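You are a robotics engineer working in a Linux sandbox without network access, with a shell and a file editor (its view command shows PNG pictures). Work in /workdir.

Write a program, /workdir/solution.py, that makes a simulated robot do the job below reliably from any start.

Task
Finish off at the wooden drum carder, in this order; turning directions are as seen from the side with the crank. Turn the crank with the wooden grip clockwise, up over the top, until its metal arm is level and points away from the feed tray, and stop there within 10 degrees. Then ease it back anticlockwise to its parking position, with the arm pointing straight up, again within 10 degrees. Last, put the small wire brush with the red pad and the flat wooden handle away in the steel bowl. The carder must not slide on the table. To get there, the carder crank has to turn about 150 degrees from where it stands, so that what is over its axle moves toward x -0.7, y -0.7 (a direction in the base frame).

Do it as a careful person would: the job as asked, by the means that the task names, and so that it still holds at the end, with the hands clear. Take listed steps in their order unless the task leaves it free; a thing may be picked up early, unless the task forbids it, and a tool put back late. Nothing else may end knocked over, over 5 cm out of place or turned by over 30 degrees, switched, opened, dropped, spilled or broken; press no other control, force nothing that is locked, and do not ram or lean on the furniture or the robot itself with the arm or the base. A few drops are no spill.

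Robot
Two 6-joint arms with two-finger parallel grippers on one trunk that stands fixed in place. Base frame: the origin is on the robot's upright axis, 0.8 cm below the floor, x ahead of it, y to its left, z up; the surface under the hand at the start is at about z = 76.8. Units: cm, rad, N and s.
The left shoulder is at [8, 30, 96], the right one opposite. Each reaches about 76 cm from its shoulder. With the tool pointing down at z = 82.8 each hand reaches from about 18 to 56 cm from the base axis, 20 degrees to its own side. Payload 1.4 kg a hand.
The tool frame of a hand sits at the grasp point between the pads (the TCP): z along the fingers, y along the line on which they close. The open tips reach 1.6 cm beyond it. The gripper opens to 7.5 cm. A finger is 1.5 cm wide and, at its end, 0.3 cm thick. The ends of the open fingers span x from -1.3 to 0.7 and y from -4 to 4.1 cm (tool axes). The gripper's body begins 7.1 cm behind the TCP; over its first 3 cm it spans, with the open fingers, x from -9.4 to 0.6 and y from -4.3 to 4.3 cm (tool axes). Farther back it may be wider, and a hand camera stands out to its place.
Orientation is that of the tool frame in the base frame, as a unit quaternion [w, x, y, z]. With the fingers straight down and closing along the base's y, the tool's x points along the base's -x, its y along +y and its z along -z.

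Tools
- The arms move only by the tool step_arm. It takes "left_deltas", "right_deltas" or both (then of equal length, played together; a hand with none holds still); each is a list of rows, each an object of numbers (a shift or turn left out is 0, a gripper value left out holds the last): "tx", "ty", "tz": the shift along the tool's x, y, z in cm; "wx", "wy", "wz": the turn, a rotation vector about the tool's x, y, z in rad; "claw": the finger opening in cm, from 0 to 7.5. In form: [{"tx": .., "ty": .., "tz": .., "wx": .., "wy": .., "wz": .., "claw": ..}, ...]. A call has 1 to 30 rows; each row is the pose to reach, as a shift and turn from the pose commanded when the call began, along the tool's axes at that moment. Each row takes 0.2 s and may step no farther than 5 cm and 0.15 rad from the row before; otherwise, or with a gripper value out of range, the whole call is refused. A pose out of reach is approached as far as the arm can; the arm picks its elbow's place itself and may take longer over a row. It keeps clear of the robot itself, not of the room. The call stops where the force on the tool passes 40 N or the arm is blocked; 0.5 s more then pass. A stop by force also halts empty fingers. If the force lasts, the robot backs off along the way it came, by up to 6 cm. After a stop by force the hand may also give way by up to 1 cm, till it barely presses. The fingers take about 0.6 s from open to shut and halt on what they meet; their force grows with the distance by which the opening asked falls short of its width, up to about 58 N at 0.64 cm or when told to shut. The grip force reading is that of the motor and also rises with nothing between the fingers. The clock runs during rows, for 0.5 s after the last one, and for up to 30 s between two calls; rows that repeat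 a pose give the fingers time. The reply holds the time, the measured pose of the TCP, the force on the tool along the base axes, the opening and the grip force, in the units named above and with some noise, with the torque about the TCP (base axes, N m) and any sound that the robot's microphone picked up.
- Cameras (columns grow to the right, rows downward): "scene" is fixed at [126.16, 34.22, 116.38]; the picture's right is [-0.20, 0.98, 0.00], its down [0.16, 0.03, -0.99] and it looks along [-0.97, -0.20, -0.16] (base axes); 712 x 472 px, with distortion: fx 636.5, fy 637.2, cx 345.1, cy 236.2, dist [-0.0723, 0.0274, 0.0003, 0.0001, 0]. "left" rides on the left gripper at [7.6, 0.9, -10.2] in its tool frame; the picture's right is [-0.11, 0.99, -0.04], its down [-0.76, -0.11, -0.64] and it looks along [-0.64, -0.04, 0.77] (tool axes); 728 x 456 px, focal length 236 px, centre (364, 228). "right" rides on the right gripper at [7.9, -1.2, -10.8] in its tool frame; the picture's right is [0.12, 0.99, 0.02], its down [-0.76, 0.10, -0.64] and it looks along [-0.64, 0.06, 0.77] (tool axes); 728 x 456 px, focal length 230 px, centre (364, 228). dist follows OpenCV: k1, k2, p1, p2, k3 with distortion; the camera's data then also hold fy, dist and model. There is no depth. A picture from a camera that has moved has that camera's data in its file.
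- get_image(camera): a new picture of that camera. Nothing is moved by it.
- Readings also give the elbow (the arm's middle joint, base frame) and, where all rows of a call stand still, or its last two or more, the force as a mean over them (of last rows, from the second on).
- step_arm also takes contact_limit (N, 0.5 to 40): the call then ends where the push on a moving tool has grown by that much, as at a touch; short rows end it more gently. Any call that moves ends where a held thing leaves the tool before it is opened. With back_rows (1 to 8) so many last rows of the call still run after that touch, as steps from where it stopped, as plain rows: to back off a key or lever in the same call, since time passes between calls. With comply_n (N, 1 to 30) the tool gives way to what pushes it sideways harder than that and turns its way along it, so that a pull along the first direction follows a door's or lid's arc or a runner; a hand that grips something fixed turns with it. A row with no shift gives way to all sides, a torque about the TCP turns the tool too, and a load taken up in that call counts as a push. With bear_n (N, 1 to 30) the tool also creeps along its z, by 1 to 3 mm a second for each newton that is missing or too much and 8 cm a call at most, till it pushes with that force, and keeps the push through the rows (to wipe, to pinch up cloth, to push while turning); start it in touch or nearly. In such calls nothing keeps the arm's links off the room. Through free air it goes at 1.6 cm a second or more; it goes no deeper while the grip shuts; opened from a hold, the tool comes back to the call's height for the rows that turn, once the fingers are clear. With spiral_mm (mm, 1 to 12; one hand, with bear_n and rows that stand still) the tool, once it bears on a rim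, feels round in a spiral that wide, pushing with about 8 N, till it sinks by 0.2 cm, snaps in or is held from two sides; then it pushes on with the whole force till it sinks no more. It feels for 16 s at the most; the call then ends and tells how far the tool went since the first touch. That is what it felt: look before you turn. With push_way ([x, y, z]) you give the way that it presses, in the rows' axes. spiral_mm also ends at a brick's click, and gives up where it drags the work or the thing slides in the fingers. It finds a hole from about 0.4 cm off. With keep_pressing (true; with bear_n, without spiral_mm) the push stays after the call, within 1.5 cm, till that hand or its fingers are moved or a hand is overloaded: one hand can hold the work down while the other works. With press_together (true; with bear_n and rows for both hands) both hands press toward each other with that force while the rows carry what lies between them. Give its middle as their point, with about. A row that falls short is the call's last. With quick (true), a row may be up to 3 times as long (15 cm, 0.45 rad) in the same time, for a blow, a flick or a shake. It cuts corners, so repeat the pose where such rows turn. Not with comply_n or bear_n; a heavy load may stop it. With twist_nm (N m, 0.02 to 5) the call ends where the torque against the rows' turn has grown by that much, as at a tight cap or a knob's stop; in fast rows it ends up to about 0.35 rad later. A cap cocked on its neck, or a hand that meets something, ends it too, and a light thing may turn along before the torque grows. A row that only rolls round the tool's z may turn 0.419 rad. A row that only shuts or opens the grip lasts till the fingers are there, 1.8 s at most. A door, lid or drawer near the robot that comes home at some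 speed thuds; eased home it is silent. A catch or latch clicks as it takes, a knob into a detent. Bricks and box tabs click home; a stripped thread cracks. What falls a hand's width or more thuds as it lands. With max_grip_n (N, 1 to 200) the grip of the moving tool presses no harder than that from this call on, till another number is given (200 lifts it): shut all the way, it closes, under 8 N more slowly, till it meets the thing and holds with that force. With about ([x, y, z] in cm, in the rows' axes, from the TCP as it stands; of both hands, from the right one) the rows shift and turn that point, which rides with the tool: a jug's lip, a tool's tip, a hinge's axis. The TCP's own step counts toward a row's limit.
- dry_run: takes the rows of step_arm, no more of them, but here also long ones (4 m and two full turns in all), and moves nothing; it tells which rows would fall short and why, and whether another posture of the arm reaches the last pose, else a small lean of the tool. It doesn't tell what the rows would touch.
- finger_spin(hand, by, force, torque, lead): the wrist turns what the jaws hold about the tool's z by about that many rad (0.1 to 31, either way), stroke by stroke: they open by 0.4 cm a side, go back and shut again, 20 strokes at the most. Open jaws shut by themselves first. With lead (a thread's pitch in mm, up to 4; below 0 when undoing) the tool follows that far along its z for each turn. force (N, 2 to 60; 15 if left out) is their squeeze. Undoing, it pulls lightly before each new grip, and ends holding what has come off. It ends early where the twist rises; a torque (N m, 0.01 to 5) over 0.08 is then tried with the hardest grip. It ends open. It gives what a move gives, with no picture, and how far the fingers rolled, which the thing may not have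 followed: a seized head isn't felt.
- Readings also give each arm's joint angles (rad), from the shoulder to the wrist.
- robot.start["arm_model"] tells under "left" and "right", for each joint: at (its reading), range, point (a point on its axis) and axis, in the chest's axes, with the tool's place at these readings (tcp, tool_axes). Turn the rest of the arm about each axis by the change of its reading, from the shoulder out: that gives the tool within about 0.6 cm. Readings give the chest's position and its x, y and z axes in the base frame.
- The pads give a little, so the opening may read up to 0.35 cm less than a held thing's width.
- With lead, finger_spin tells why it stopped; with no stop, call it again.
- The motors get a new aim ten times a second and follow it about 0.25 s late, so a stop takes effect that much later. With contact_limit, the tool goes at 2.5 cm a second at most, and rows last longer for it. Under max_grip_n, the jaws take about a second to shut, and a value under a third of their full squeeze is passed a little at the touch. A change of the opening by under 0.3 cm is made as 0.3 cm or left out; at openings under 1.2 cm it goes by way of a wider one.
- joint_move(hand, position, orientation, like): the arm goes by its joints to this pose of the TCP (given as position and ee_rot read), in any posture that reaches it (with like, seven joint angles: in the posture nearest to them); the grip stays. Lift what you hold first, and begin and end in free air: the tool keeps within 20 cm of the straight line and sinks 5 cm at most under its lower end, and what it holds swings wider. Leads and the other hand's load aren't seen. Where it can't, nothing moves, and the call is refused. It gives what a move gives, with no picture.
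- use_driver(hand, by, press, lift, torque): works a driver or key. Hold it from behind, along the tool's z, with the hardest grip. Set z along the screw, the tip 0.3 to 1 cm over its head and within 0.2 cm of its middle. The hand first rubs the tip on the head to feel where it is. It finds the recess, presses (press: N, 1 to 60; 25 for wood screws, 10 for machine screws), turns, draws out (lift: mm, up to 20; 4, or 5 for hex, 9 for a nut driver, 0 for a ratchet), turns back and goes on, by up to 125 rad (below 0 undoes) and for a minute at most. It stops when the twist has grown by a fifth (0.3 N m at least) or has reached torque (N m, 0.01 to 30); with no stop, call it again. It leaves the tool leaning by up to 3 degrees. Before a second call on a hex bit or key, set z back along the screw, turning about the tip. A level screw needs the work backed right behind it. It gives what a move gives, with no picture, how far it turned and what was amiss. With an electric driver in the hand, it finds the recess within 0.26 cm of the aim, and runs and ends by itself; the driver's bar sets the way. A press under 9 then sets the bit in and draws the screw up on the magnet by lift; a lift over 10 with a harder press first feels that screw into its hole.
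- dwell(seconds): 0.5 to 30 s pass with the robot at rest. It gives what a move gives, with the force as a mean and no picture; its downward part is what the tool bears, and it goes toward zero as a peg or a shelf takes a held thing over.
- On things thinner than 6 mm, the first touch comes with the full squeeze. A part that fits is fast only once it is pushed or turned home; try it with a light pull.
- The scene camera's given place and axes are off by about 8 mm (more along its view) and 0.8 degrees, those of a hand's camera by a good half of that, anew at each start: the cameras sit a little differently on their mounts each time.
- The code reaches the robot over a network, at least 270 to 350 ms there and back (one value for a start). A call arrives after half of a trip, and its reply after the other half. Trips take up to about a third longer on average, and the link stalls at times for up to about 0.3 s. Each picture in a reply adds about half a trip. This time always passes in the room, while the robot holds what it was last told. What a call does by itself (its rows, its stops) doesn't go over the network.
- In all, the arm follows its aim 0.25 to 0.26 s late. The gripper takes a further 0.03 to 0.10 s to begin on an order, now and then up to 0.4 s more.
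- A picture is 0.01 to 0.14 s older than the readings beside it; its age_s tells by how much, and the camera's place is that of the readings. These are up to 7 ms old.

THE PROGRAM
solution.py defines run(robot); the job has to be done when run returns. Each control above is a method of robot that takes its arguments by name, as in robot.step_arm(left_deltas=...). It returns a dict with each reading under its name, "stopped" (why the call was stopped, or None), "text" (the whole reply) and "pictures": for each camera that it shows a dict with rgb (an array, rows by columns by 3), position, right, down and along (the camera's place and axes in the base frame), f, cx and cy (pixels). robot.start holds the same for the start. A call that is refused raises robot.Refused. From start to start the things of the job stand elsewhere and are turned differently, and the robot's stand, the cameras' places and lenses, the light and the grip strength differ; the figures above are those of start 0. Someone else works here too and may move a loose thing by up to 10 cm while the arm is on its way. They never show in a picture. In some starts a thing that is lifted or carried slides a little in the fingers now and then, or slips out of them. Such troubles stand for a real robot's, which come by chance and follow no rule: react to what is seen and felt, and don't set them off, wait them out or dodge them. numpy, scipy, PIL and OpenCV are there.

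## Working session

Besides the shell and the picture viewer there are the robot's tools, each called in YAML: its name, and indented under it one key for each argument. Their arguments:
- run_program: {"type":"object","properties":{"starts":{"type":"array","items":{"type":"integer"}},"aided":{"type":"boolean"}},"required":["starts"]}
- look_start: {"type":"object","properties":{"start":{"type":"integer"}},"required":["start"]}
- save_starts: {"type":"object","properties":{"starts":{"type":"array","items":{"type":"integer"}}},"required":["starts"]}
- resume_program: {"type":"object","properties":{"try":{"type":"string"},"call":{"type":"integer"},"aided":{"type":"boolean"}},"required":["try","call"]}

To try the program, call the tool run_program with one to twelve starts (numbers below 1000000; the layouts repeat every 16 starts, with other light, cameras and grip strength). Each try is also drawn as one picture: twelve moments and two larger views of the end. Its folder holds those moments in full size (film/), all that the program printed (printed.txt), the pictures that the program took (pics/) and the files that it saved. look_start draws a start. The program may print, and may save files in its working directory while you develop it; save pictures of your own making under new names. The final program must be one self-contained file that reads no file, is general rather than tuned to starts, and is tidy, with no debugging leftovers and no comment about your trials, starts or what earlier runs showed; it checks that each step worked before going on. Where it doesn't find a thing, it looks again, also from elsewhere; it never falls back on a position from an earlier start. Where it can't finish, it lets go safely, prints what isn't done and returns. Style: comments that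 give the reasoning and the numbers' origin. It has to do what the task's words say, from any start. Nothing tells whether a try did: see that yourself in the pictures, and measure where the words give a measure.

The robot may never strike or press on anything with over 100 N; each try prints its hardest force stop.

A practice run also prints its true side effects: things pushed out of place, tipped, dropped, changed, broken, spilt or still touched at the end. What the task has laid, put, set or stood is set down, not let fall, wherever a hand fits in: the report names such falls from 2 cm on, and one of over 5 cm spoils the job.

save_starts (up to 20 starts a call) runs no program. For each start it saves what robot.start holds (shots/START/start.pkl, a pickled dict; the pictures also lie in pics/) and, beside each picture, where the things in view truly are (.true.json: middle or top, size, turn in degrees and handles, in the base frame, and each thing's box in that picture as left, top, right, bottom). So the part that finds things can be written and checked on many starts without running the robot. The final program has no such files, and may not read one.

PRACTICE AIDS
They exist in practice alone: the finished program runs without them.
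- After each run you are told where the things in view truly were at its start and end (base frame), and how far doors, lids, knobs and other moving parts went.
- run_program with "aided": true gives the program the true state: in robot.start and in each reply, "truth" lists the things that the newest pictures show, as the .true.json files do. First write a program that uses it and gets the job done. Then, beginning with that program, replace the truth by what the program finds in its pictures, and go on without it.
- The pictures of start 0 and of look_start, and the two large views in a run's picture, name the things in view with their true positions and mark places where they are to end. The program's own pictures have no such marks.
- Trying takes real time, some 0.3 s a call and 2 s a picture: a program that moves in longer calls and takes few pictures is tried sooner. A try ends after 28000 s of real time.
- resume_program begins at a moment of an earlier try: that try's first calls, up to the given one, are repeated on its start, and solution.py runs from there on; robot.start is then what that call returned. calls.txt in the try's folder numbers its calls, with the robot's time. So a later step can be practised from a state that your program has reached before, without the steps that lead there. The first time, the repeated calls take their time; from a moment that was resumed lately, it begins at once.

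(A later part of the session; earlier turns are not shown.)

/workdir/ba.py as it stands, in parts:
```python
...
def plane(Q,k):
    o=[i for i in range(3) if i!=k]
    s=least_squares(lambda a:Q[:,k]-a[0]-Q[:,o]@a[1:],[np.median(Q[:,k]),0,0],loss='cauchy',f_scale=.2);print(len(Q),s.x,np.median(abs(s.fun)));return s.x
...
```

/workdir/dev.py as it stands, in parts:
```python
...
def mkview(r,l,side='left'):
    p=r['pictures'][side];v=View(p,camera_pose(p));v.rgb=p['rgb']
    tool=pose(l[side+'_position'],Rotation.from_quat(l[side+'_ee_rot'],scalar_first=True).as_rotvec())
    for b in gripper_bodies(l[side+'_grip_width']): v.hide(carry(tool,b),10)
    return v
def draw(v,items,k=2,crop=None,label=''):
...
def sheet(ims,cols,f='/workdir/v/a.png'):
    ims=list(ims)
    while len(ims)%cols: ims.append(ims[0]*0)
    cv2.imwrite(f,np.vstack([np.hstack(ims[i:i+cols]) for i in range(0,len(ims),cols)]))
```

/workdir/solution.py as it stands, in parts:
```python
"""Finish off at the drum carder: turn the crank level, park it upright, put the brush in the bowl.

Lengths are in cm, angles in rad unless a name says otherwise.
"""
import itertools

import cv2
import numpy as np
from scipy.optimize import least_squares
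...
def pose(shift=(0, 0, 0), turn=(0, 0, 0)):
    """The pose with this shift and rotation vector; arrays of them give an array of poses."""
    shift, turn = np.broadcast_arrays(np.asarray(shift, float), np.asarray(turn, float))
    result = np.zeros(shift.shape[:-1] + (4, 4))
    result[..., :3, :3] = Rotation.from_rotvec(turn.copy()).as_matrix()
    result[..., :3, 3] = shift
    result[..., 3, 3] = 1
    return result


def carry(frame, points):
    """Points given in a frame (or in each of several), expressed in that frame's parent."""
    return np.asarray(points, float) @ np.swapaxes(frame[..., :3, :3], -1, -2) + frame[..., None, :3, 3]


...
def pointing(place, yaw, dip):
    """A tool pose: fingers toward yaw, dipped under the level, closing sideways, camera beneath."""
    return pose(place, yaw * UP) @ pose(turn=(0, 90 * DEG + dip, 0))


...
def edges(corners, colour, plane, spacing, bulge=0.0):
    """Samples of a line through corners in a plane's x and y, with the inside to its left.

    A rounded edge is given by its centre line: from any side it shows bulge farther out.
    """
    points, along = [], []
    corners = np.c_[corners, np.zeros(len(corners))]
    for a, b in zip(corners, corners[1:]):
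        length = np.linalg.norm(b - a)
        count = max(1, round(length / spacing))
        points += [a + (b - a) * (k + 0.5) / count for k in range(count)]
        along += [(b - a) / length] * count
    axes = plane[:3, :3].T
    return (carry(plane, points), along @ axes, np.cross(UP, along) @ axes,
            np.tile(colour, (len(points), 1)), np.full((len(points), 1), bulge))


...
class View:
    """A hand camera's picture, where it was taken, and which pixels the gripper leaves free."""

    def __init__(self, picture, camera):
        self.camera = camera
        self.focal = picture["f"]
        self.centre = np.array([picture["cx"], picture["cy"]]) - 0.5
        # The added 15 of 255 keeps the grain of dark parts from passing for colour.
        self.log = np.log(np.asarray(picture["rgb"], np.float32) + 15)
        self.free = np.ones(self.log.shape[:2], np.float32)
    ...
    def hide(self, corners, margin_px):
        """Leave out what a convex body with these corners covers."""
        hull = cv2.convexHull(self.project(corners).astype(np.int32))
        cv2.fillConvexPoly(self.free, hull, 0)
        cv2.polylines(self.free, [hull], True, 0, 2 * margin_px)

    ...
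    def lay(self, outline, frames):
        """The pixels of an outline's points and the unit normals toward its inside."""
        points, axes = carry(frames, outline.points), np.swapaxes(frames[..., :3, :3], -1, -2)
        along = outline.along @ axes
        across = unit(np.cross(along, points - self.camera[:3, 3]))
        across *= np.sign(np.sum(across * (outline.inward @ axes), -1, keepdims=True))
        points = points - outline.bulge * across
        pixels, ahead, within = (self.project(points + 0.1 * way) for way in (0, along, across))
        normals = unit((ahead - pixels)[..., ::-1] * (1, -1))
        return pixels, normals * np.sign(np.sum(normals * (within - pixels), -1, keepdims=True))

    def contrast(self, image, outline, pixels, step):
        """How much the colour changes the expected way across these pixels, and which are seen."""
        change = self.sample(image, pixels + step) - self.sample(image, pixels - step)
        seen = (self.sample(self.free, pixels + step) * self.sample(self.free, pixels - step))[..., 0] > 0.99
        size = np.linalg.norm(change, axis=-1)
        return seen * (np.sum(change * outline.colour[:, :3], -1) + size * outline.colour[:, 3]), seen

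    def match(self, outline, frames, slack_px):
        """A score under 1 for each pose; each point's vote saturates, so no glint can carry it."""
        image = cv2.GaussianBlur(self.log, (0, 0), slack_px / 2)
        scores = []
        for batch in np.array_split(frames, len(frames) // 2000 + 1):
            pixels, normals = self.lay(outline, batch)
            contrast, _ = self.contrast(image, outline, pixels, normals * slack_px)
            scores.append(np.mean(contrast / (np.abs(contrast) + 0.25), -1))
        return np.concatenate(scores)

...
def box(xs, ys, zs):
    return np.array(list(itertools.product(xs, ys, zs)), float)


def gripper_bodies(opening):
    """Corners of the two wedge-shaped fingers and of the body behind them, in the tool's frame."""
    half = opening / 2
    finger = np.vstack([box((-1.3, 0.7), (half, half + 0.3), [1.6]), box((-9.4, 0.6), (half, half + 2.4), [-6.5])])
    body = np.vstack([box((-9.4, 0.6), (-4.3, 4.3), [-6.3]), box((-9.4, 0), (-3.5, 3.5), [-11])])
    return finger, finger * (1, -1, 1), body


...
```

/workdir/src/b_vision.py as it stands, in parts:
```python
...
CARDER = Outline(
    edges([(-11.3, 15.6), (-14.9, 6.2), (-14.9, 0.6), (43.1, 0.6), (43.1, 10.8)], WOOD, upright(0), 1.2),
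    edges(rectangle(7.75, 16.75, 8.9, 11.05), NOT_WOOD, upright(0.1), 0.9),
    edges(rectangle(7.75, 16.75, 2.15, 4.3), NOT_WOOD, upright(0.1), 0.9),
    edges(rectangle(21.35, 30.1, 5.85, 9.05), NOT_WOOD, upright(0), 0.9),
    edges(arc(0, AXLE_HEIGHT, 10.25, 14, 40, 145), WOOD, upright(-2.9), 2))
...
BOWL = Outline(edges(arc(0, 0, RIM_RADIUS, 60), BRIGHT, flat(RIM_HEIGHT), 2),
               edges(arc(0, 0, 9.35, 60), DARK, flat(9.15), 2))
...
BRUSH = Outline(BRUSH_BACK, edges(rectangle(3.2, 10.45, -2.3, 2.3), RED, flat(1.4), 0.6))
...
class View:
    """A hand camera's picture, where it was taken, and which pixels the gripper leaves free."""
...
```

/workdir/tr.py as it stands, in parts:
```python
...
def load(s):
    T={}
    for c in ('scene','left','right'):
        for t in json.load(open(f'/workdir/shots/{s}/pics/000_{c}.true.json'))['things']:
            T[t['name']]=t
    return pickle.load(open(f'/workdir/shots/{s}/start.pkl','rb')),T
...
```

```bash
cd /workdir && cat tr.py mont.py; grep . runs/005_start1/printed.txt | grep -v '^turn' | cut -c1-220 | tail -45; ls runs/005_start1 runs/005_start1/pics
```

```text
import json,pickle,numpy as np
def load(s):
    T={}
    for c in ('scene','left','right'):
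        for t in json.load(open(f'/workdir/shots/{s}/pics/000_{c}.true.json'))['things']:
            T[t['name']]=t
    return pickle.load(open(f'/workdir/shots/{s}/start.pkl','rb')),T
def carder(T):
    c=T['carder crank'];p=np.array(c['pivot'],float)
    a=np.array(c['axis'],float);a/=np.linalg.norm(a)
    return p,np.arctan2(a[1],a[0])
import sys,numpy as np,cv2
out=sys.argv[1];cols=int(sys.argv[2]);w=int(sys.argv[3]);fs=sys.argv[4:]
ims=[]
for f in fs:
    im=cv2.imread(f)
    if 'left' in f.split('/')[-1] or 'right' in f.split('/')[-1]: im=im[::-1,::-1]
    im=cv2.resize(im,(w,int(w*456/728)),interpolation=cv2.INTER_AREA if w<im.shape[1] else cv2.INTER_CUBIC)
    cv2.putText(im,f.split('/')[-1][:-4],(4,14),0,.45,(0,255,255),1);ims.append(im)
while len(ims)%cols: ims.append(ims[0]*0)
cv2.imwrite(out,np.vstack([np.hstack(ims[i:i+cols]) for i in range(0,len(ims),cols)]))
carder [ 1.3 -1.3  0.6] [0.5 0.  0. ] [-0.    0.04 -0.19 -2.68  1.81 -1.34]
crank #0 [ 1.  -1.   0.8] [ 0.3  0.6 -0. ] 0.79 61.0 0.54 TRUE 60.0
crank #1 [ 0.8 -1.2  0.8] [ 0.3  0.6 -0.5] 0.76 60.0 0.66 TRUE 60.0
crank #2 [ 0.8 -1.1  0.9] [ 0.2  0.8 -0.6] 0.66 59.5 0.59 TRUE 60.0
crank #3 [ 0.8 -1.1  0.9] [ 0.2  0.7 -0.6] 0.68 59.5 0.46 TRUE 59.7
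crank #4 [ 0.9 -0.9  0.8] [ 0.3  1.2 -0.1] 0.53 -90.5 0.41 TRUE -89.0
crank #5 [ 1.  -1.   0.8] [ 0.4  0.6 -0.4] 0.26 -1.5 0.56 TRUE -1.9
crank #6 [ 1.1 -1.2  0.9] [ 0.6  0.6 -0.3] 0.4 -1.5 0.67 TRUE -1.9
bowl #7 [53.9  9.2 75.9] [33.5 -0.2 -0.7] 0.67 TRUE [52.2, 9.0, 80.9] -143.0 0
brush #8 [35.8 -4.7 76.6] [-137.3    0.2    0.4] 0.98 TRUE [34.2, -4.7, 77.5] -138.0 0
plan 0.64 [-2.6  0.   1.7] [180.  -8. 180.] [57.2 12.4 82.6] [-135.   32.    0.]
brush near #9 [35.  -4.4 76. ] [-137.3   -1.1    0.1] 0.7 TRUE [34.2, -4.7, 77.5] -138.0 0
brush near #10 [34.5 -4.6 75.5] [-137.2    0.1   -0. ] 0.75 TRUE [34.2, -4.7, 77.5] -138.0 0
down 1.5 [ 0.22 -0.09  1.61] [-3.1  5.1  0.3]
down 1.0 [ 0.27 -0.16  1.18] [-1.7  2.2  1.9]
down 0.5 [ 0.34 -0.26  0.78] [-0.6  2.   1.4]
down 0.0 [ 0.38 -0.32  0.62] [-1.1  0.5  4.8]
down -0.5 [ 0.38 -0.32  0.62] [-0.9  0.4  5.9]
down -1.0 [ 0.39 -0.34  0.62] [ 2.7 -3.5  8. ]
down -1.5 [ 0.41 -0.28  0.56] [-0.2  1.   7.6]
down -2.0 [ 0.46 -0.3   0.57] [-0.9  0.9  9.9]
brush shut 2.32 [ 0.5  -0.47  0.74] TRUE [34.4, -5.0, 77.5] -139.0 0
brush held #11 [35.5 -4.8 94.4] [-138.1   -0.4    0.1] 0.2 [-0.6  0.1  0.8] [ -0.7  -0.4 -22.7] 2.32 TRUE [34.4, -4.9, 95.8] -139.0 23
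bowl over #12 [60.8  0.3 75.3] [-103.9    1.    -1.2] 0.15 TRUE [52.2, 9.0, 80.9] -143.0 0
brush held #13 [60.3 15.5 93.1] [-130.7    0.4    0.3] 0.15 [-3.7 -0.2 -2.5] [  5.8 -34.5 -12.9] 2.32 TRUE [55.8, 10.9, 95.5] -131.0 37
Traceback (most recent call last):
  File "solution.py", line 722, in run
    try: _run(Rec(robot))
         ~~~~^^^^^^^^^^^^
  File "solution.py", line 674, in run
    arm.move(arm.raised(place@grasp,h),1.5)
    ~~~~~~~~^^^^^^^^^^^^^^^^^^^^^^^^^^^^^^^
  File "solution.py", line 368, in move
    raise Trouble(f"the {self.side} hand does not reach {goal[:3, 3].round()}")
<run_path>.Trouble: the left hand does not reach [65.  4. 89.]
runs/005_start1:
calls.txt
film
film.png
log.pkl
pics
printed.txt
solution.py

runs/005_start1/pics:
000_left.json
000_left.png
000_right.json
000_right.png
000_scene.json
000_scene.png
006_left.json
006_left.png
009_left.json
009_left.png
011_left.json
011_left.png
012_left.json
012_left.png
015_left.json
015_left.png
020_left.json
020_left.png
022_left.json
022_left.png
039_left.json
039_left.png
051_left.json
051_left.png
055_left.json
055_left.png
057_left.json
057_left.png
061_left.json
061_left.png
063_left.json
063_left.png
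079_left.json
079_left.png
083_left.json
083_left.png
```

```bash
cd /workdir && cat > rv.py <<'E'
# view logged views: rv.py run idx...
from dev import *
def views(run):
    LOG,V=pickle.load(open(f'/workdir/runs/{run}/log.pkl','rb'));out=[]
    for tag,i,cam,free,a,T in V:
        side=[k for k in LOG[i]][0] if len(LOG[i])==1 else 'left'
        v=View(LOG[i][side],cam);v.free=np.unpackbits(free)[:456*728].reshape(456,728).astype(np.float32)
        out.append((tag,v,a,T))
    return out
if __name__=='__main__':
    ims=[]
    for arg in sys.argv[1:]:
        run,ks=arg.split(':');V=views(run)
        for k in ks.split(','):
            tag,v,a,T=V[int(k)]
            o=BOWL if tag.startswith('bowl') else BRUSH if tag.startswith('brush') else CARDER
            ims.append(draw(v,[(o,a[0])] if len(a) and isinstance(a[0],np.ndarray) and a[0].shape==(4,4) else [],1,label=f'{run} {k} {tag}'))
    sheet(ims,2)
E
python3 rv.py 005_start1:7,10,11,12 005_start2:12,14
```

```text
(no output)
```

View /workdir/v/a.png

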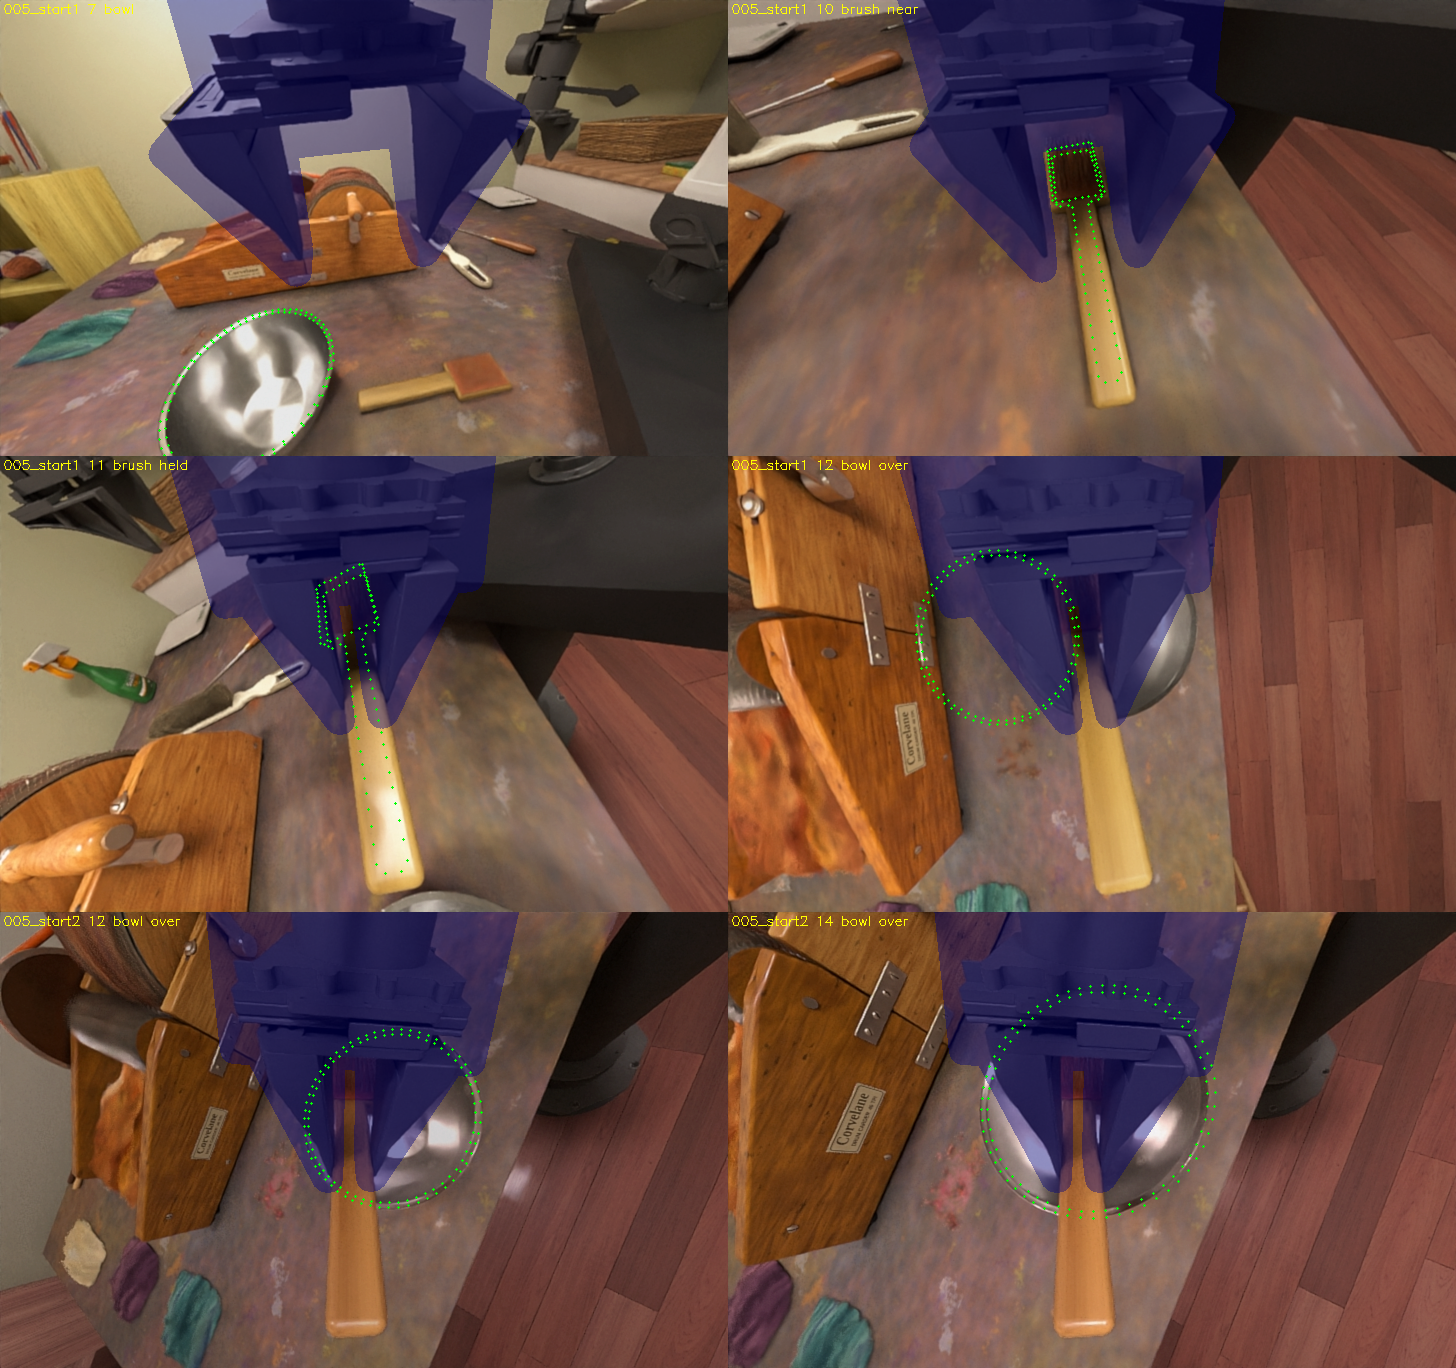

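```bash
cd /workdir && cp -r src src_old && cat > src/a_head.py <<'E'
"""Finish off at the drum carder: turn the crank level, park it upright, put the brush in the bowl.

The crank faces the robot's left, so the left hand does the work. Each thing is found by fitting
its outline to a picture from that hand's camera, and is looked at again from close by just before
it is touched: there the camera shares the arm's errors, so they cancel.

Lengths are in cm and angles in rad.
"""
import itertools

import cv2
import numpy as np
from scipy.optimize import least_squares
from scipy.spatial.transform import Rotation

DEG = np.pi / 180
UP = np.array([0.0, 0.0, 1.0])


class Trouble(Exception):
    """A step did not work; the message says what was seen or felt."""


# ---------------------------------------------------------------- poses (4 x 4 matrices)

def pose(shift=(0, 0, 0), turn=(0, 0, 0)):
    """The pose with this shift and rotation vector; arrays of them give an array of poses."""
    shift, turn = np.broadcast_arrays(np.asarray(shift, float), np.asarray(turn, float))
    result = np.zeros(shift.shape[:-1] + (4, 4))
    result[..., :3, :3] = Rotation.from_rotvec(turn.copy()).as_matrix()
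    result[..., :3, 3] = shift
    result[..., 3, 3] = 1
    return result


def carry(frame, points):
    """Points given in a frame (or in each of several), expressed in that frame's parent."""
    return np.asarray(points, float) @ np.swapaxes(frame[..., :3, :3], -1, -2) + frame[..., None, :3, 3]


def unit(vectors):
    return vectors / (np.linalg.norm(vectors, axis=-1, keepdims=True) + 1e-9)


def inv(frame):
    return np.linalg.inv(frame)


def turn_of(frame):
    return Rotation.from_matrix(frame[..., :3, :3]).as_rotvec()


def yaw_of(frame):
    return np.arctan2(frame[1, 0], frame[0, 0])


def levelled(frame):
    return pose(frame[:3, 3], yaw_of(frame) * UP)


def apart(a, b):
    return np.linalg.norm(a[..., :3, 3] - b[..., :3, 3], axis=-1)


def pointing(place, yaw, dip):
    """A tool pose: fingers toward yaw, dipped under the level, closing sideways, camera beneath."""
    return pose(place, yaw * UP) @ pose(turn=(0, 90 * DEG + dip, 0))


def grid(*values):
    """All combinations of the values, one to a row; three pairs give the corners of a box."""
    return np.array(list(itertools.product(*values)), float)


E
cat > src/b_vision.py <<'E'
# ---------------------------------------------------------------- outlines of the things

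# How the colour changes on stepping into an outline: weights of the change in log red, green and
# blue, and of the size of that change whichever way it goes. A difference of logs is the same
# under any brightness and colour cast.
WOOD = (1, 0, -1, 0)
NOT_WOOD = (-1, 0, 1, 0)
PALE_WOOD = (0.8, 0.7, -1.3, 0.15)
RED = (1.5, -1.5, 0, 0)
BRIGHT = (0.2, 0.3, 0.3, 0.1)
DARK = (-0.3, -0.3, -0.2, 0.1)


class Outline:
    """Points on a thing's edges in its own frame, joined from parts as edges() makes them."""

    def __init__(self, *parts):
        self.points, self.along, self.inward, self.colour, self.bulge = map(np.concatenate, zip(*parts))

    def moved(self, frame):
        axes = frame[:3, :3].T
        return Outline((carry(frame, self.points), self.along @ axes, self.inward @ axes,
                        self.colour, self.bulge))


def edges(corners, colour, plane, spacing, bulge=0.0):
    """Samples of a line through corners in a plane's x and y, with the inside to its left.

    A rounded edge is given by its centre line: from any side it shows bulge farther out.
    """
    points, along = [], []
    corners = np.c_[corners, np.zeros(len(corners))]
    for a, b in zip(corners, corners[1:]):
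        length = np.linalg.norm(b - a)
        count = max(1, round(length / spacing))
        points += [a + (b - a) * (k + 0.5) / count for k in range(count)]
        along += [(b - a) / length] * count
    axes = plane[:3, :3].T
    return (carry(plane, points), along @ axes, np.cross(UP, along) @ axes,
            np.tile(colour, (len(points), 1)), np.full((len(points), 1), bulge))


def rectangle(x0, x1, y0, y1):
    return [(x0, y0), (x1, y0), (x1, y1), (x0, y1), (x0, y0)]


def arc(x, y, radius, pieces, start_deg=0, end_deg=360):
    angles = np.linspace(start_deg, end_deg, pieces + 1) * DEG
    return np.c_[x + radius * np.cos(angles), y + radius * np.sin(angles)]


def upright(y):
    return pose((0, y, 0), (90 * DEG, 0, 0))


def flat(z):
    return pose((0, 0, z))


# The figures below are the things' own dimensions, measured in pictures of them.

# The carder's origin is on the table under the axle, in the face of the side board with the crank;
# x runs toward the feed tray, y out toward the grip. Its parts: that board, the two metal straps
# and the maker's label on it, and the drum's cheek above it.
AXLE_HEIGHT = 13.5
CARDER = Outline(
    edges([(-11.3, 15.6), (-14.9, 6.2), (-14.9, 0.6), (43.1, 0.6), (43.1, 10.8)], WOOD, upright(0), 1.2),
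    edges(rectangle(7.75, 16.75, 8.9, 11.05), NOT_WOOD, upright(0.1), 0.9),
    edges(rectangle(7.75, 16.75, 2.15, 4.3), NOT_WOOD, upright(0.1), 0.9),
    edges(rectangle(21.35, 30.1, 5.85, 9.05), NOT_WOOD, upright(0), 0.9),
    edges(arc(0, AXLE_HEIGHT, 10.25, 14, 40, 145), WOOD, upright(-2.9), 2))

# The crank about its axle, pointing up: the hub, both edges of the metal arm, the cap on the grip.
CRANK_RADIUS = 8.5
CRANK = Outline(
    edges(arc(0, 0, 1.25, 10, 150, 390), NOT_WOOD, upright(2.4), 2),
    edges([(0.65, 1), (0.65, 6.5)], NOT_WOOD, upright(1.9), 0.5, bulge=0.3),
    edges([(-0.65, 6.5), (-0.65, 1)], NOT_WOOD, upright(1.9), 0.5, bulge=0.3),
    edges(arc(0, CRANK_RADIUS, 0.65, 10), NOT_WOOD, upright(11.75), 2))

# The bowl about the middle of its foot. Its wall mirrors the room, but the rolled rim is a bright
# ring from every side. BOWL_WALL is the wall's section, as radius and height.
BOWL_WALL = np.array([(0, 0.2), (4.4, 0.2), (6.2, 1.1), (7.7, 2.8), (8.7, 5.3), (9.3, 9.1), (9.8, 9.4)])
RIM_RADIUS, RIM_HEIGHT = BOWL_WALL[-1]
BOWL = Outline(edges(arc(0, 0, RIM_RADIUS, 60), BRIGHT, flat(RIM_HEIGHT), 2),
               edges(arc(0, 0, 9.35, 60), DARK, flat(9.15), 2))

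# The brush about the middle of its underside, head toward x: a board 21.5 long and 1.2 thick with
# rounded edges, 2.5 wide at the handle and 5.3 at the head, which carries the pad.
BRUSH_LENGTH = 21.5
HANDLE_WIDTH = 2.5
BOARD_EDGES = edges([(3.3, 0.7), (-10.25, 0.7), (-10.25, -0.7), (3.3, -0.7), (3.3, -2.1), (10.25, -2.1),
                     (10.25, 2.1), (3.3, 2.1), (3.3, 0.7)], PALE_WOOD, flat(0.6), 0.7, bulge=0.6)
BRUSH = Outline(BOARD_EDGES, edges(rectangle(3.2, 10.45, -2.3, 2.3), RED, flat(1.4), 0.6))
BRUSH_BACK = Outline(BOARD_EDGES)


# ---------------------------------------------------------------- finding outlines in a picture

# A fit counts as the thing itself where over half of what is in view of its outline lies on edges.
FOUND = 0.55


class View:
    """A hand camera's picture, where it was taken, and which pixels the gripper leaves free."""

    def __init__(self, picture, camera):
        self.camera = camera
        self.focal = picture["f"]
        self.centre = np.array([picture["cx"], picture["cy"]]) - 0.5
        # The added 15 of 255 keeps the grain of dark parts from passing for colour.
        self.log = np.log(np.asarray(picture["rgb"], np.float32) + 15)
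        self.free = np.ones(self.log.shape[:2], np.float32)

    def project(self, points):
        local = (points - self.camera[:3, 3]) @ self.camera[:3, :3]
        return local[..., :2] / np.maximum(local[..., 2:], 0.5) * self.focal + self.centre

    def hide(self, corners):
        """Leave out what a convex body with these corners covers."""
        hull = cv2.convexHull(self.project(corners).astype(np.int32))
        cv2.fillConvexPoly(self.free, hull, 0)
        # The camera may sit 5 mm off its given place: 12 px either way at the fingers' distance.
        cv2.polylines(self.free, [hull], True, 0, 24)

    @staticmethod
    def sample(image, pixels):
        places = pixels.reshape(-1, pixels.shape[-2], 2).astype(np.float32)
        return cv2.remap(image, places, None, cv2.INTER_LINEAR).reshape(pixels.shape[:-1] + (-1,))

    def lay(self, outline, frames):
        """The pixels of an outline's points and the unit normals toward its inside."""
        points, axes = carry(frames, outline.points), np.swapaxes(frames[..., :3, :3], -1, -2)
        along = outline.along @ axes
        across = unit(np.cross(along, points - self.camera[:3, 3]))
        across *= np.sign(np.sum(across * (outline.inward @ axes), -1, keepdims=True))
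        points = points - outline.bulge * across
        pixels, ahead, within = (self.project(points + 0.1 * way) for way in (0, along, across))
        normals = unit((ahead - pixels)[..., ::-1] * (1, -1))
        return pixels, normals * np.sign(np.sum(normals * (within - pixels), -1, keepdims=True))

    def contrast(self, image, outline, pixels, step):
        """How much the colour changes the expected way across these pixels, and which are seen."""
        change = self.sample(image, pixels + step) - self.sample(image, pixels - step)
        seen = (self.sample(self.free, pixels + step) * self.sample(self.free, pixels - step))[..., 0] > 0.99
        size = np.linalg.norm(change, axis=-1)
        return seen * (np.sum(change * outline.colour[:, :3], -1) + size * outline.colour[:, 3]), seen

    def match(self, outline, frames, slack_px):
        """A score under 1 for each pose; each point's vote saturates, so no glint can carry it."""
        image = cv2.GaussianBlur(self.log, (0, 0), slack_px / 2)
        scores = []
        for batch in np.array_split(frames, len(frames) // 2000 + 1):
            pixels, normals = self.lay(outline, batch)
            contrast, _ = self.contrast(image, outline, pixels, normals * slack_px)
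            scores.append(np.mean(contrast / (np.abs(contrast) + 0.25), -1))
        return np.concatenate(scores)

    def snap(self, outline, frame, guess, height_sd, tilt_sd):
        """Pull a pose onto the nearest edges, held loosely to the height and tilt of the guess.

        Returns the pose and the share of the outline's points in view that end on an edge.
        """
        image = cv2.GaussianBlur(self.log, (0, 0), 0.8)
        nudges = 1e-3 * np.eye(6)
        for reach_px in (10, 10, 7, 7, 5, 4, 3, 3, 3):
            pixels, normals = self.lay(outline, frame)
            offsets = np.arange(-reach_px, reach_px + 0.1, 0.25)[:, None]
            contrast, seen = self.contrast(image, outline, pixels + offsets[..., None] * normals, 1.2 * normals)
            # The nearer of two like edges wins; a change of colour by a fifth is a full edge.
            gap = offsets[np.argmax(contrast * (1 - 0.3 * (offsets / reach_px) ** 2), 0), 0]
            strength = np.clip(contrast.max(0) / 0.2, 0, 1)
            nudged, _ = self.lay(outline, frame @ pose(nudges[:, :3], nudges[:, 3:]))
            slope = np.sum((nudged - pixels) * normals, -1).T / 1e-3
            *up, height = (inv(guess) @ frame)[2]
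            sds = np.array([height_sd, tilt_sd, tilt_sd])
            hold = np.array([[*up, 0, 0, 0], [0, 0, 0, 0, -1, 0], [0, 0, 0, 1, 0, 0]]) / sds[:, None]
            owed = -np.array([height, up[0], up[1]]) / sds
            step = np.zeros(6)
            for _ in range(4):
                # Neighbouring points err together, so each counts as if it were 2 px unsure.
                weight = strength / (1 + ((gap - slope @ step) / (reach_px / 4)) ** 2) / 2 ** 2
                step = np.linalg.solve(slope.T * weight @ slope + hold.T @ hold + 0.05 * np.eye(6),
                                       slope.T * weight @ gap + hold.T @ owed)
            frame = frame @ pose(step[:3], step[3:])
        # A tenth of the outline always counts as missed, so a sliver in view cannot score high.
        return frame, np.mean((strength > 0.4) & (np.abs(gap) < 1.5)) / (np.mean(seen.any(0)) + 0.1)

    def find(self, outline, guess, spread, yaw_spread, height_sd, tilt_sd):
        """As snap, for a thing anywhere within spread and yaw_spread of the guess, in its plane."""
        random = np.random.default_rng(0)
        scale = np.array([spread, spread, 2 * height_sd, 1.5 * tilt_sd, 1.5 * tilt_sd, yaw_spread])

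        def frames(tries):
            return guess @ pose(tries[:, :3], tries[:, 3:] * UP) @ pose(turn=tries[:, 3:] * (1, 1, 0))

        # Scatter ten tries to the square cm, then breed from the best with ever less jitter and slack.
        tries = random.uniform(-1, 1, (3000 + int(10 * (2 * spread) ** 2), 6)) * scale
        jitter = np.minimum(scale / 2, (1.5, 1.5, 1, 0.03, 0.03, 0.15 if yaw_spread > 1 else 0.06))
        for slack_px, shrink in ((6, 1), (5, 0.7), (4, 0.4)):
            best = tries[np.argsort(-self.match(outline, frames(tries), slack_px))[:100]]
            brood = np.repeat(best, 20, 0) + random.normal(size=(2000, 6)) * jitter * shrink
            tries = np.vstack([best, np.clip(brood, -scale, scale)])
        tries = tries[np.argsort(-self.match(outline, frames(tries), 3))]
        # Snap the six best that differ from each other by 2 cm or 0.2 rad.
        fits = []
        while len(tries) and len(fits) < 6:
            fits.append(self.snap(outline, frames(tries[:1])[0], guess, height_sd, tilt_sd))
            tries = tries[np.linalg.norm((tries - tries[0]) * (1, 1, 1, 10, 10, 10), axis=1) > 2]
        return max(fits, key=lambda fit: fit[1])


def camera_pose(picture):
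    axes = np.column_stack([picture["right"], picture["down"], picture["along"]])
    return pose(picture["position"], turn_of(axes))


def gripper_bodies(opening):
    """Corners of the two wedge-shaped fingers and of the body behind them, in the tool's frame.

    The spans are those of the robot's data; a finger thickens to 2.4 at its root.
    """
    half = opening / 2
    finger = np.vstack([grid((-1.3, 0.7), (half, half + 0.3), [1.6]),
                        grid((-9.4, 0.6), (half, half + 2.4), [-6.5])])
    body = np.vstack([grid((-9.4, 0.6), (-4.3, 4.3), [-6.3]), grid((-9.4, 0), (-3.5, 3.5), [-11])])
    return finger, finger * (1, -1, 1), body


E
cat > src/c_arm.py <<'E'
# ---------------------------------------------------------------- the arms

WIDE_OPEN = 7.5


class Arm:
    """One arm. Poses are meant as true ones: of the joints' readings plus their measured offsets.

    Moves are planned by the joints, so that every row on the way is within reach.
    """

    def __init__(self, robot, side):
        self.robot, self.side = robot, side
        model = robot.start["arm_model"][side]
        self.real = [k for k, axis in enumerate(model["axis"]) if any(axis)]
        self.home, self.points, self.axes, limits = (np.array(model[key], float)[self.real]
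                                                     for key in ("at", "point", "axis", "range"))
        self.low, self.high = limits.T
        # The elbow is straight at about 0.25; keep it bent, and always the same way.
        self.low[2] = 0.4
        self.chest = pose(robot.start["chest position"], turn_of(np.transpose(robot.start["chest axes"])))
        self.home_tool = pose(model["tcp"], turn_of(np.transpose(model["tool_axes"])))
        self.offsets = np.zeros(6)
        self.note(robot.start)
        self.command = self.joints
        self.mount = inv(self.read_tool) @ camera_pose(robot.start["pictures"][side])

    def note(self, reply):
        self.joints = np.array(reply[f"{self.side}_joint angles"])[self.real]
        turn = Rotation.from_quat(np.roll(reply[f"{self.side}_ee_rot"], -1)).as_rotvec()
        self.read_tool = pose(reply[f"{self.side}_position"], turn)
        self.opening = reply[f"{self.side}_grip_width"]

    @property
    def tool(self):
        return self.forward(self.joints)

    def holds(self, width):
        """Whether the fingers stand at this width, given the pads' give and the spread of sizes."""
        return abs(self.opening - width) < 0.8

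    def chain(self, angles):
        """The tool's pose, and a point on each joint's axis with that axis, at these angles."""
        frame, points, axes = self.chest, [], []
        for k, (point, axis) in enumerate(zip(self.points, self.axes)):
            frame = frame @ pose(point, (angles[..., k, None] - self.home[k]) * axis) @ pose(-point)
            points.append(carry(frame, [point])[..., 0, :])
            axes.append(frame[..., :3, :3] @ axis)
        return frame @ self.home_tool, np.stack(points, -2), np.stack(axes, -2)

    def forward(self, joints):
        return self.chain(joints + self.offsets)[0]

    def solve(self, goals, spare=0.0):
        """Joint readings for each pose, and whether they reach it with spare to their ends."""
        goals = np.reshape(goals, (-1, 4, 4))
        joints = np.tile(self.home, (len(goals), 1))
        # Damped Newton steps of at most 0.4; a turn is weighed by the 20 cm from wrist to fingers.
        for _ in range(30):
            tool, points, axes = self.chain(joints + self.offsets)
            miss = np.c_[goals[:, :3, 3] - tool[:, :3, 3], 20 * turn_of(goals @ inv(tool))]
            slope = np.concatenate([np.cross(axes, tool[:, None, :3, 3] - points), 20 * axes], -1)
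            normal = slope @ np.swapaxes(slope, 1, 2) + 0.3 * np.eye(6)
            step = np.linalg.solve(normal, slope @ miss[..., None])[..., 0]
            step *= 0.4 / np.maximum(np.abs(step).max(1, keepdims=True), 0.4)
            joints = np.clip(joints + step, self.low + spare, self.high - spare)
        return joints, np.linalg.norm(miss, axis=1) < 0.2

    def reach(self, goal):
        joints = self.solve(goal)[0][0]
        if apart(self.forward(joints), goal) > 1:
            raise Trouble(f"the {self.side} hand does not reach {goal[:3, 3].round()}")
        return joints

    def raised(self, tools, height):
        """Tool poses lifted, and tipped as the shoulder alone would tip them: that costs no reach."""
        places = tools[..., :3, 3]
        out = (places - carry(self.chest, self.points[:1])[0]) * (1, 1, 0)
        # Within 45 cm of the shoulder there is reach to spare, so the tipping fades there.
        tip = np.cross(out, UP) * height / np.maximum(np.sum(out ** 2, -1, keepdims=True), 45 ** 2)
        return pose(places + height * UP, tip) @ pose(-places) @ tools

    def play(self, path, claw=None):
        """Command these joint readings, one to a row and 30 rows to a call."""
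        path = np.clip(path, self.low, self.high)
        for first in range(0, len(path), 30):
            part = path[first:first + 30]
            steps = inv(self.chain(self.command)[0]) @ self.chain(part)[0]
            rows = [dict(zip(("tx", "ty", "tz", "wx", "wy", "wz"), row))
                    for row in np.c_[steps[:, :3, 3], turn_of(steps)].tolist()]
            if claw is not None:
                rows = [{**row, "claw": float(claw)} for row in rows]
            reply = self.robot.step_arm(**{f"{self.side}_deltas": rows})
            self.note(reply)
            # A call that stops or falls short leaves the robot's own command where the arm is.
            self.command = self.joints if reply["stopped"] or "out of reach" in reply["text"] else part[-1]
            if reply["stopped"]:
                raise Trouble(f"the {self.side} arm was stopped ({reply['stopped']})")

    def glide(self, joints, pace=3.0):
        """Go straight to these joint readings, by at most pace cm and 0.1 rad of the tool a row."""
        tools = self.chain(np.linspace(self.command, joints, 11))[0]
        steps = inv(tools[:-1]) @ tools[1:]
        count = len(steps) * max(np.linalg.norm(steps[:, :3, 3], axis=1).max() / pace,
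                                 np.linalg.norm(turn_of(steps), axis=1).max() / min(0.1, pace / 20))
        self.play(np.linspace(self.command, joints, int(count) + 2)[1:])

    def move(self, goal, pace=3.0):
        self.glide(self.reach(goal), pace)

    def settle(self, goal):
        """Friction leaves the joints short of their command, so add what they lack, to within 3 mm."""
        joints = self.reach(goal)
        for _ in range(4):
            if apart(self.tool, goal) < 0.3:
                break
            self.glide(self.command + np.clip(0.9 * (joints - self.joints), -0.04, 0.04))

    def touch_down(self, goal, above):
        """Sink from so far above goal till something bears the hand or its load; whether it does."""
        lag = self.command - self.joints
        for height in np.arange(above, -3, -0.4):
            before = self.tool[2, 3]
            self.glide(self.reach(pose(height * UP) @ goal) + lag, 0.6)
            # Friction holds the hand back by less than 0.7 cm, which on these soft joints is some 3 N.
            if self.tool[2, 3] > max(goal[2, 3] + height + 0.7, before - 0.2):
                self.glide(self.joints + lag, 0.6)
                return True
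        return False

    def grip(self, opening):
        """Set the fingers; the rows that stand still outlast the gripper's longest delay."""
        self.play([self.command] * 5, opening)

    def look(self):
        picture = self.robot.get_image(camera=self.side)["pictures"][self.side]
        view = View(picture, self.tool @ inv(self.read_tool) @ camera_pose(picture))
        for body in gripper_bodies(self.opening):
            view.hide(carry(self.tool, body))
        return view


E
grep -n "mount" src_old/*.py; cat runs/005_start2/calls.txt | sed -n 1,14p | cut -c1-200
```

```text
src_old/c_arm.py:23:        self.mount = inv(self.read_tool) @ camera_pose(robot.start["pictures"][side])
src_old/d_room.py:22:    camera = arm.mount[:3, 3]
src_old/e_crank.py:40:    first = levelled(arm.forward(joints[-1]) @ arm.mount @ sightings[-1][1])
src_old/e_crank.py:44:        cameras = arm.chain(joints + values[:6])[0] @ arm.mount @ pose(turn=values[6:9])
src_old/e_crank.py:49:    arm.offsets, arm.mount = values[:6], arm.mount @ pose(turn=values[6:9])
1 1.7 s step_arm
2 4.2 s step_arm
3 5.9 s step_arm
4 9.1 s step_arm
5 9.4 s get_image
6 13.4 s step_arm
7 13.8 s get_image
8 16.6 s step_arm
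9 16.9 s get_image
10 18.0 s get_image
11 20.3 s step_arm
12 20.6 s get_image
13 22.6 s step_arm
14 24.9 s step_arm
```

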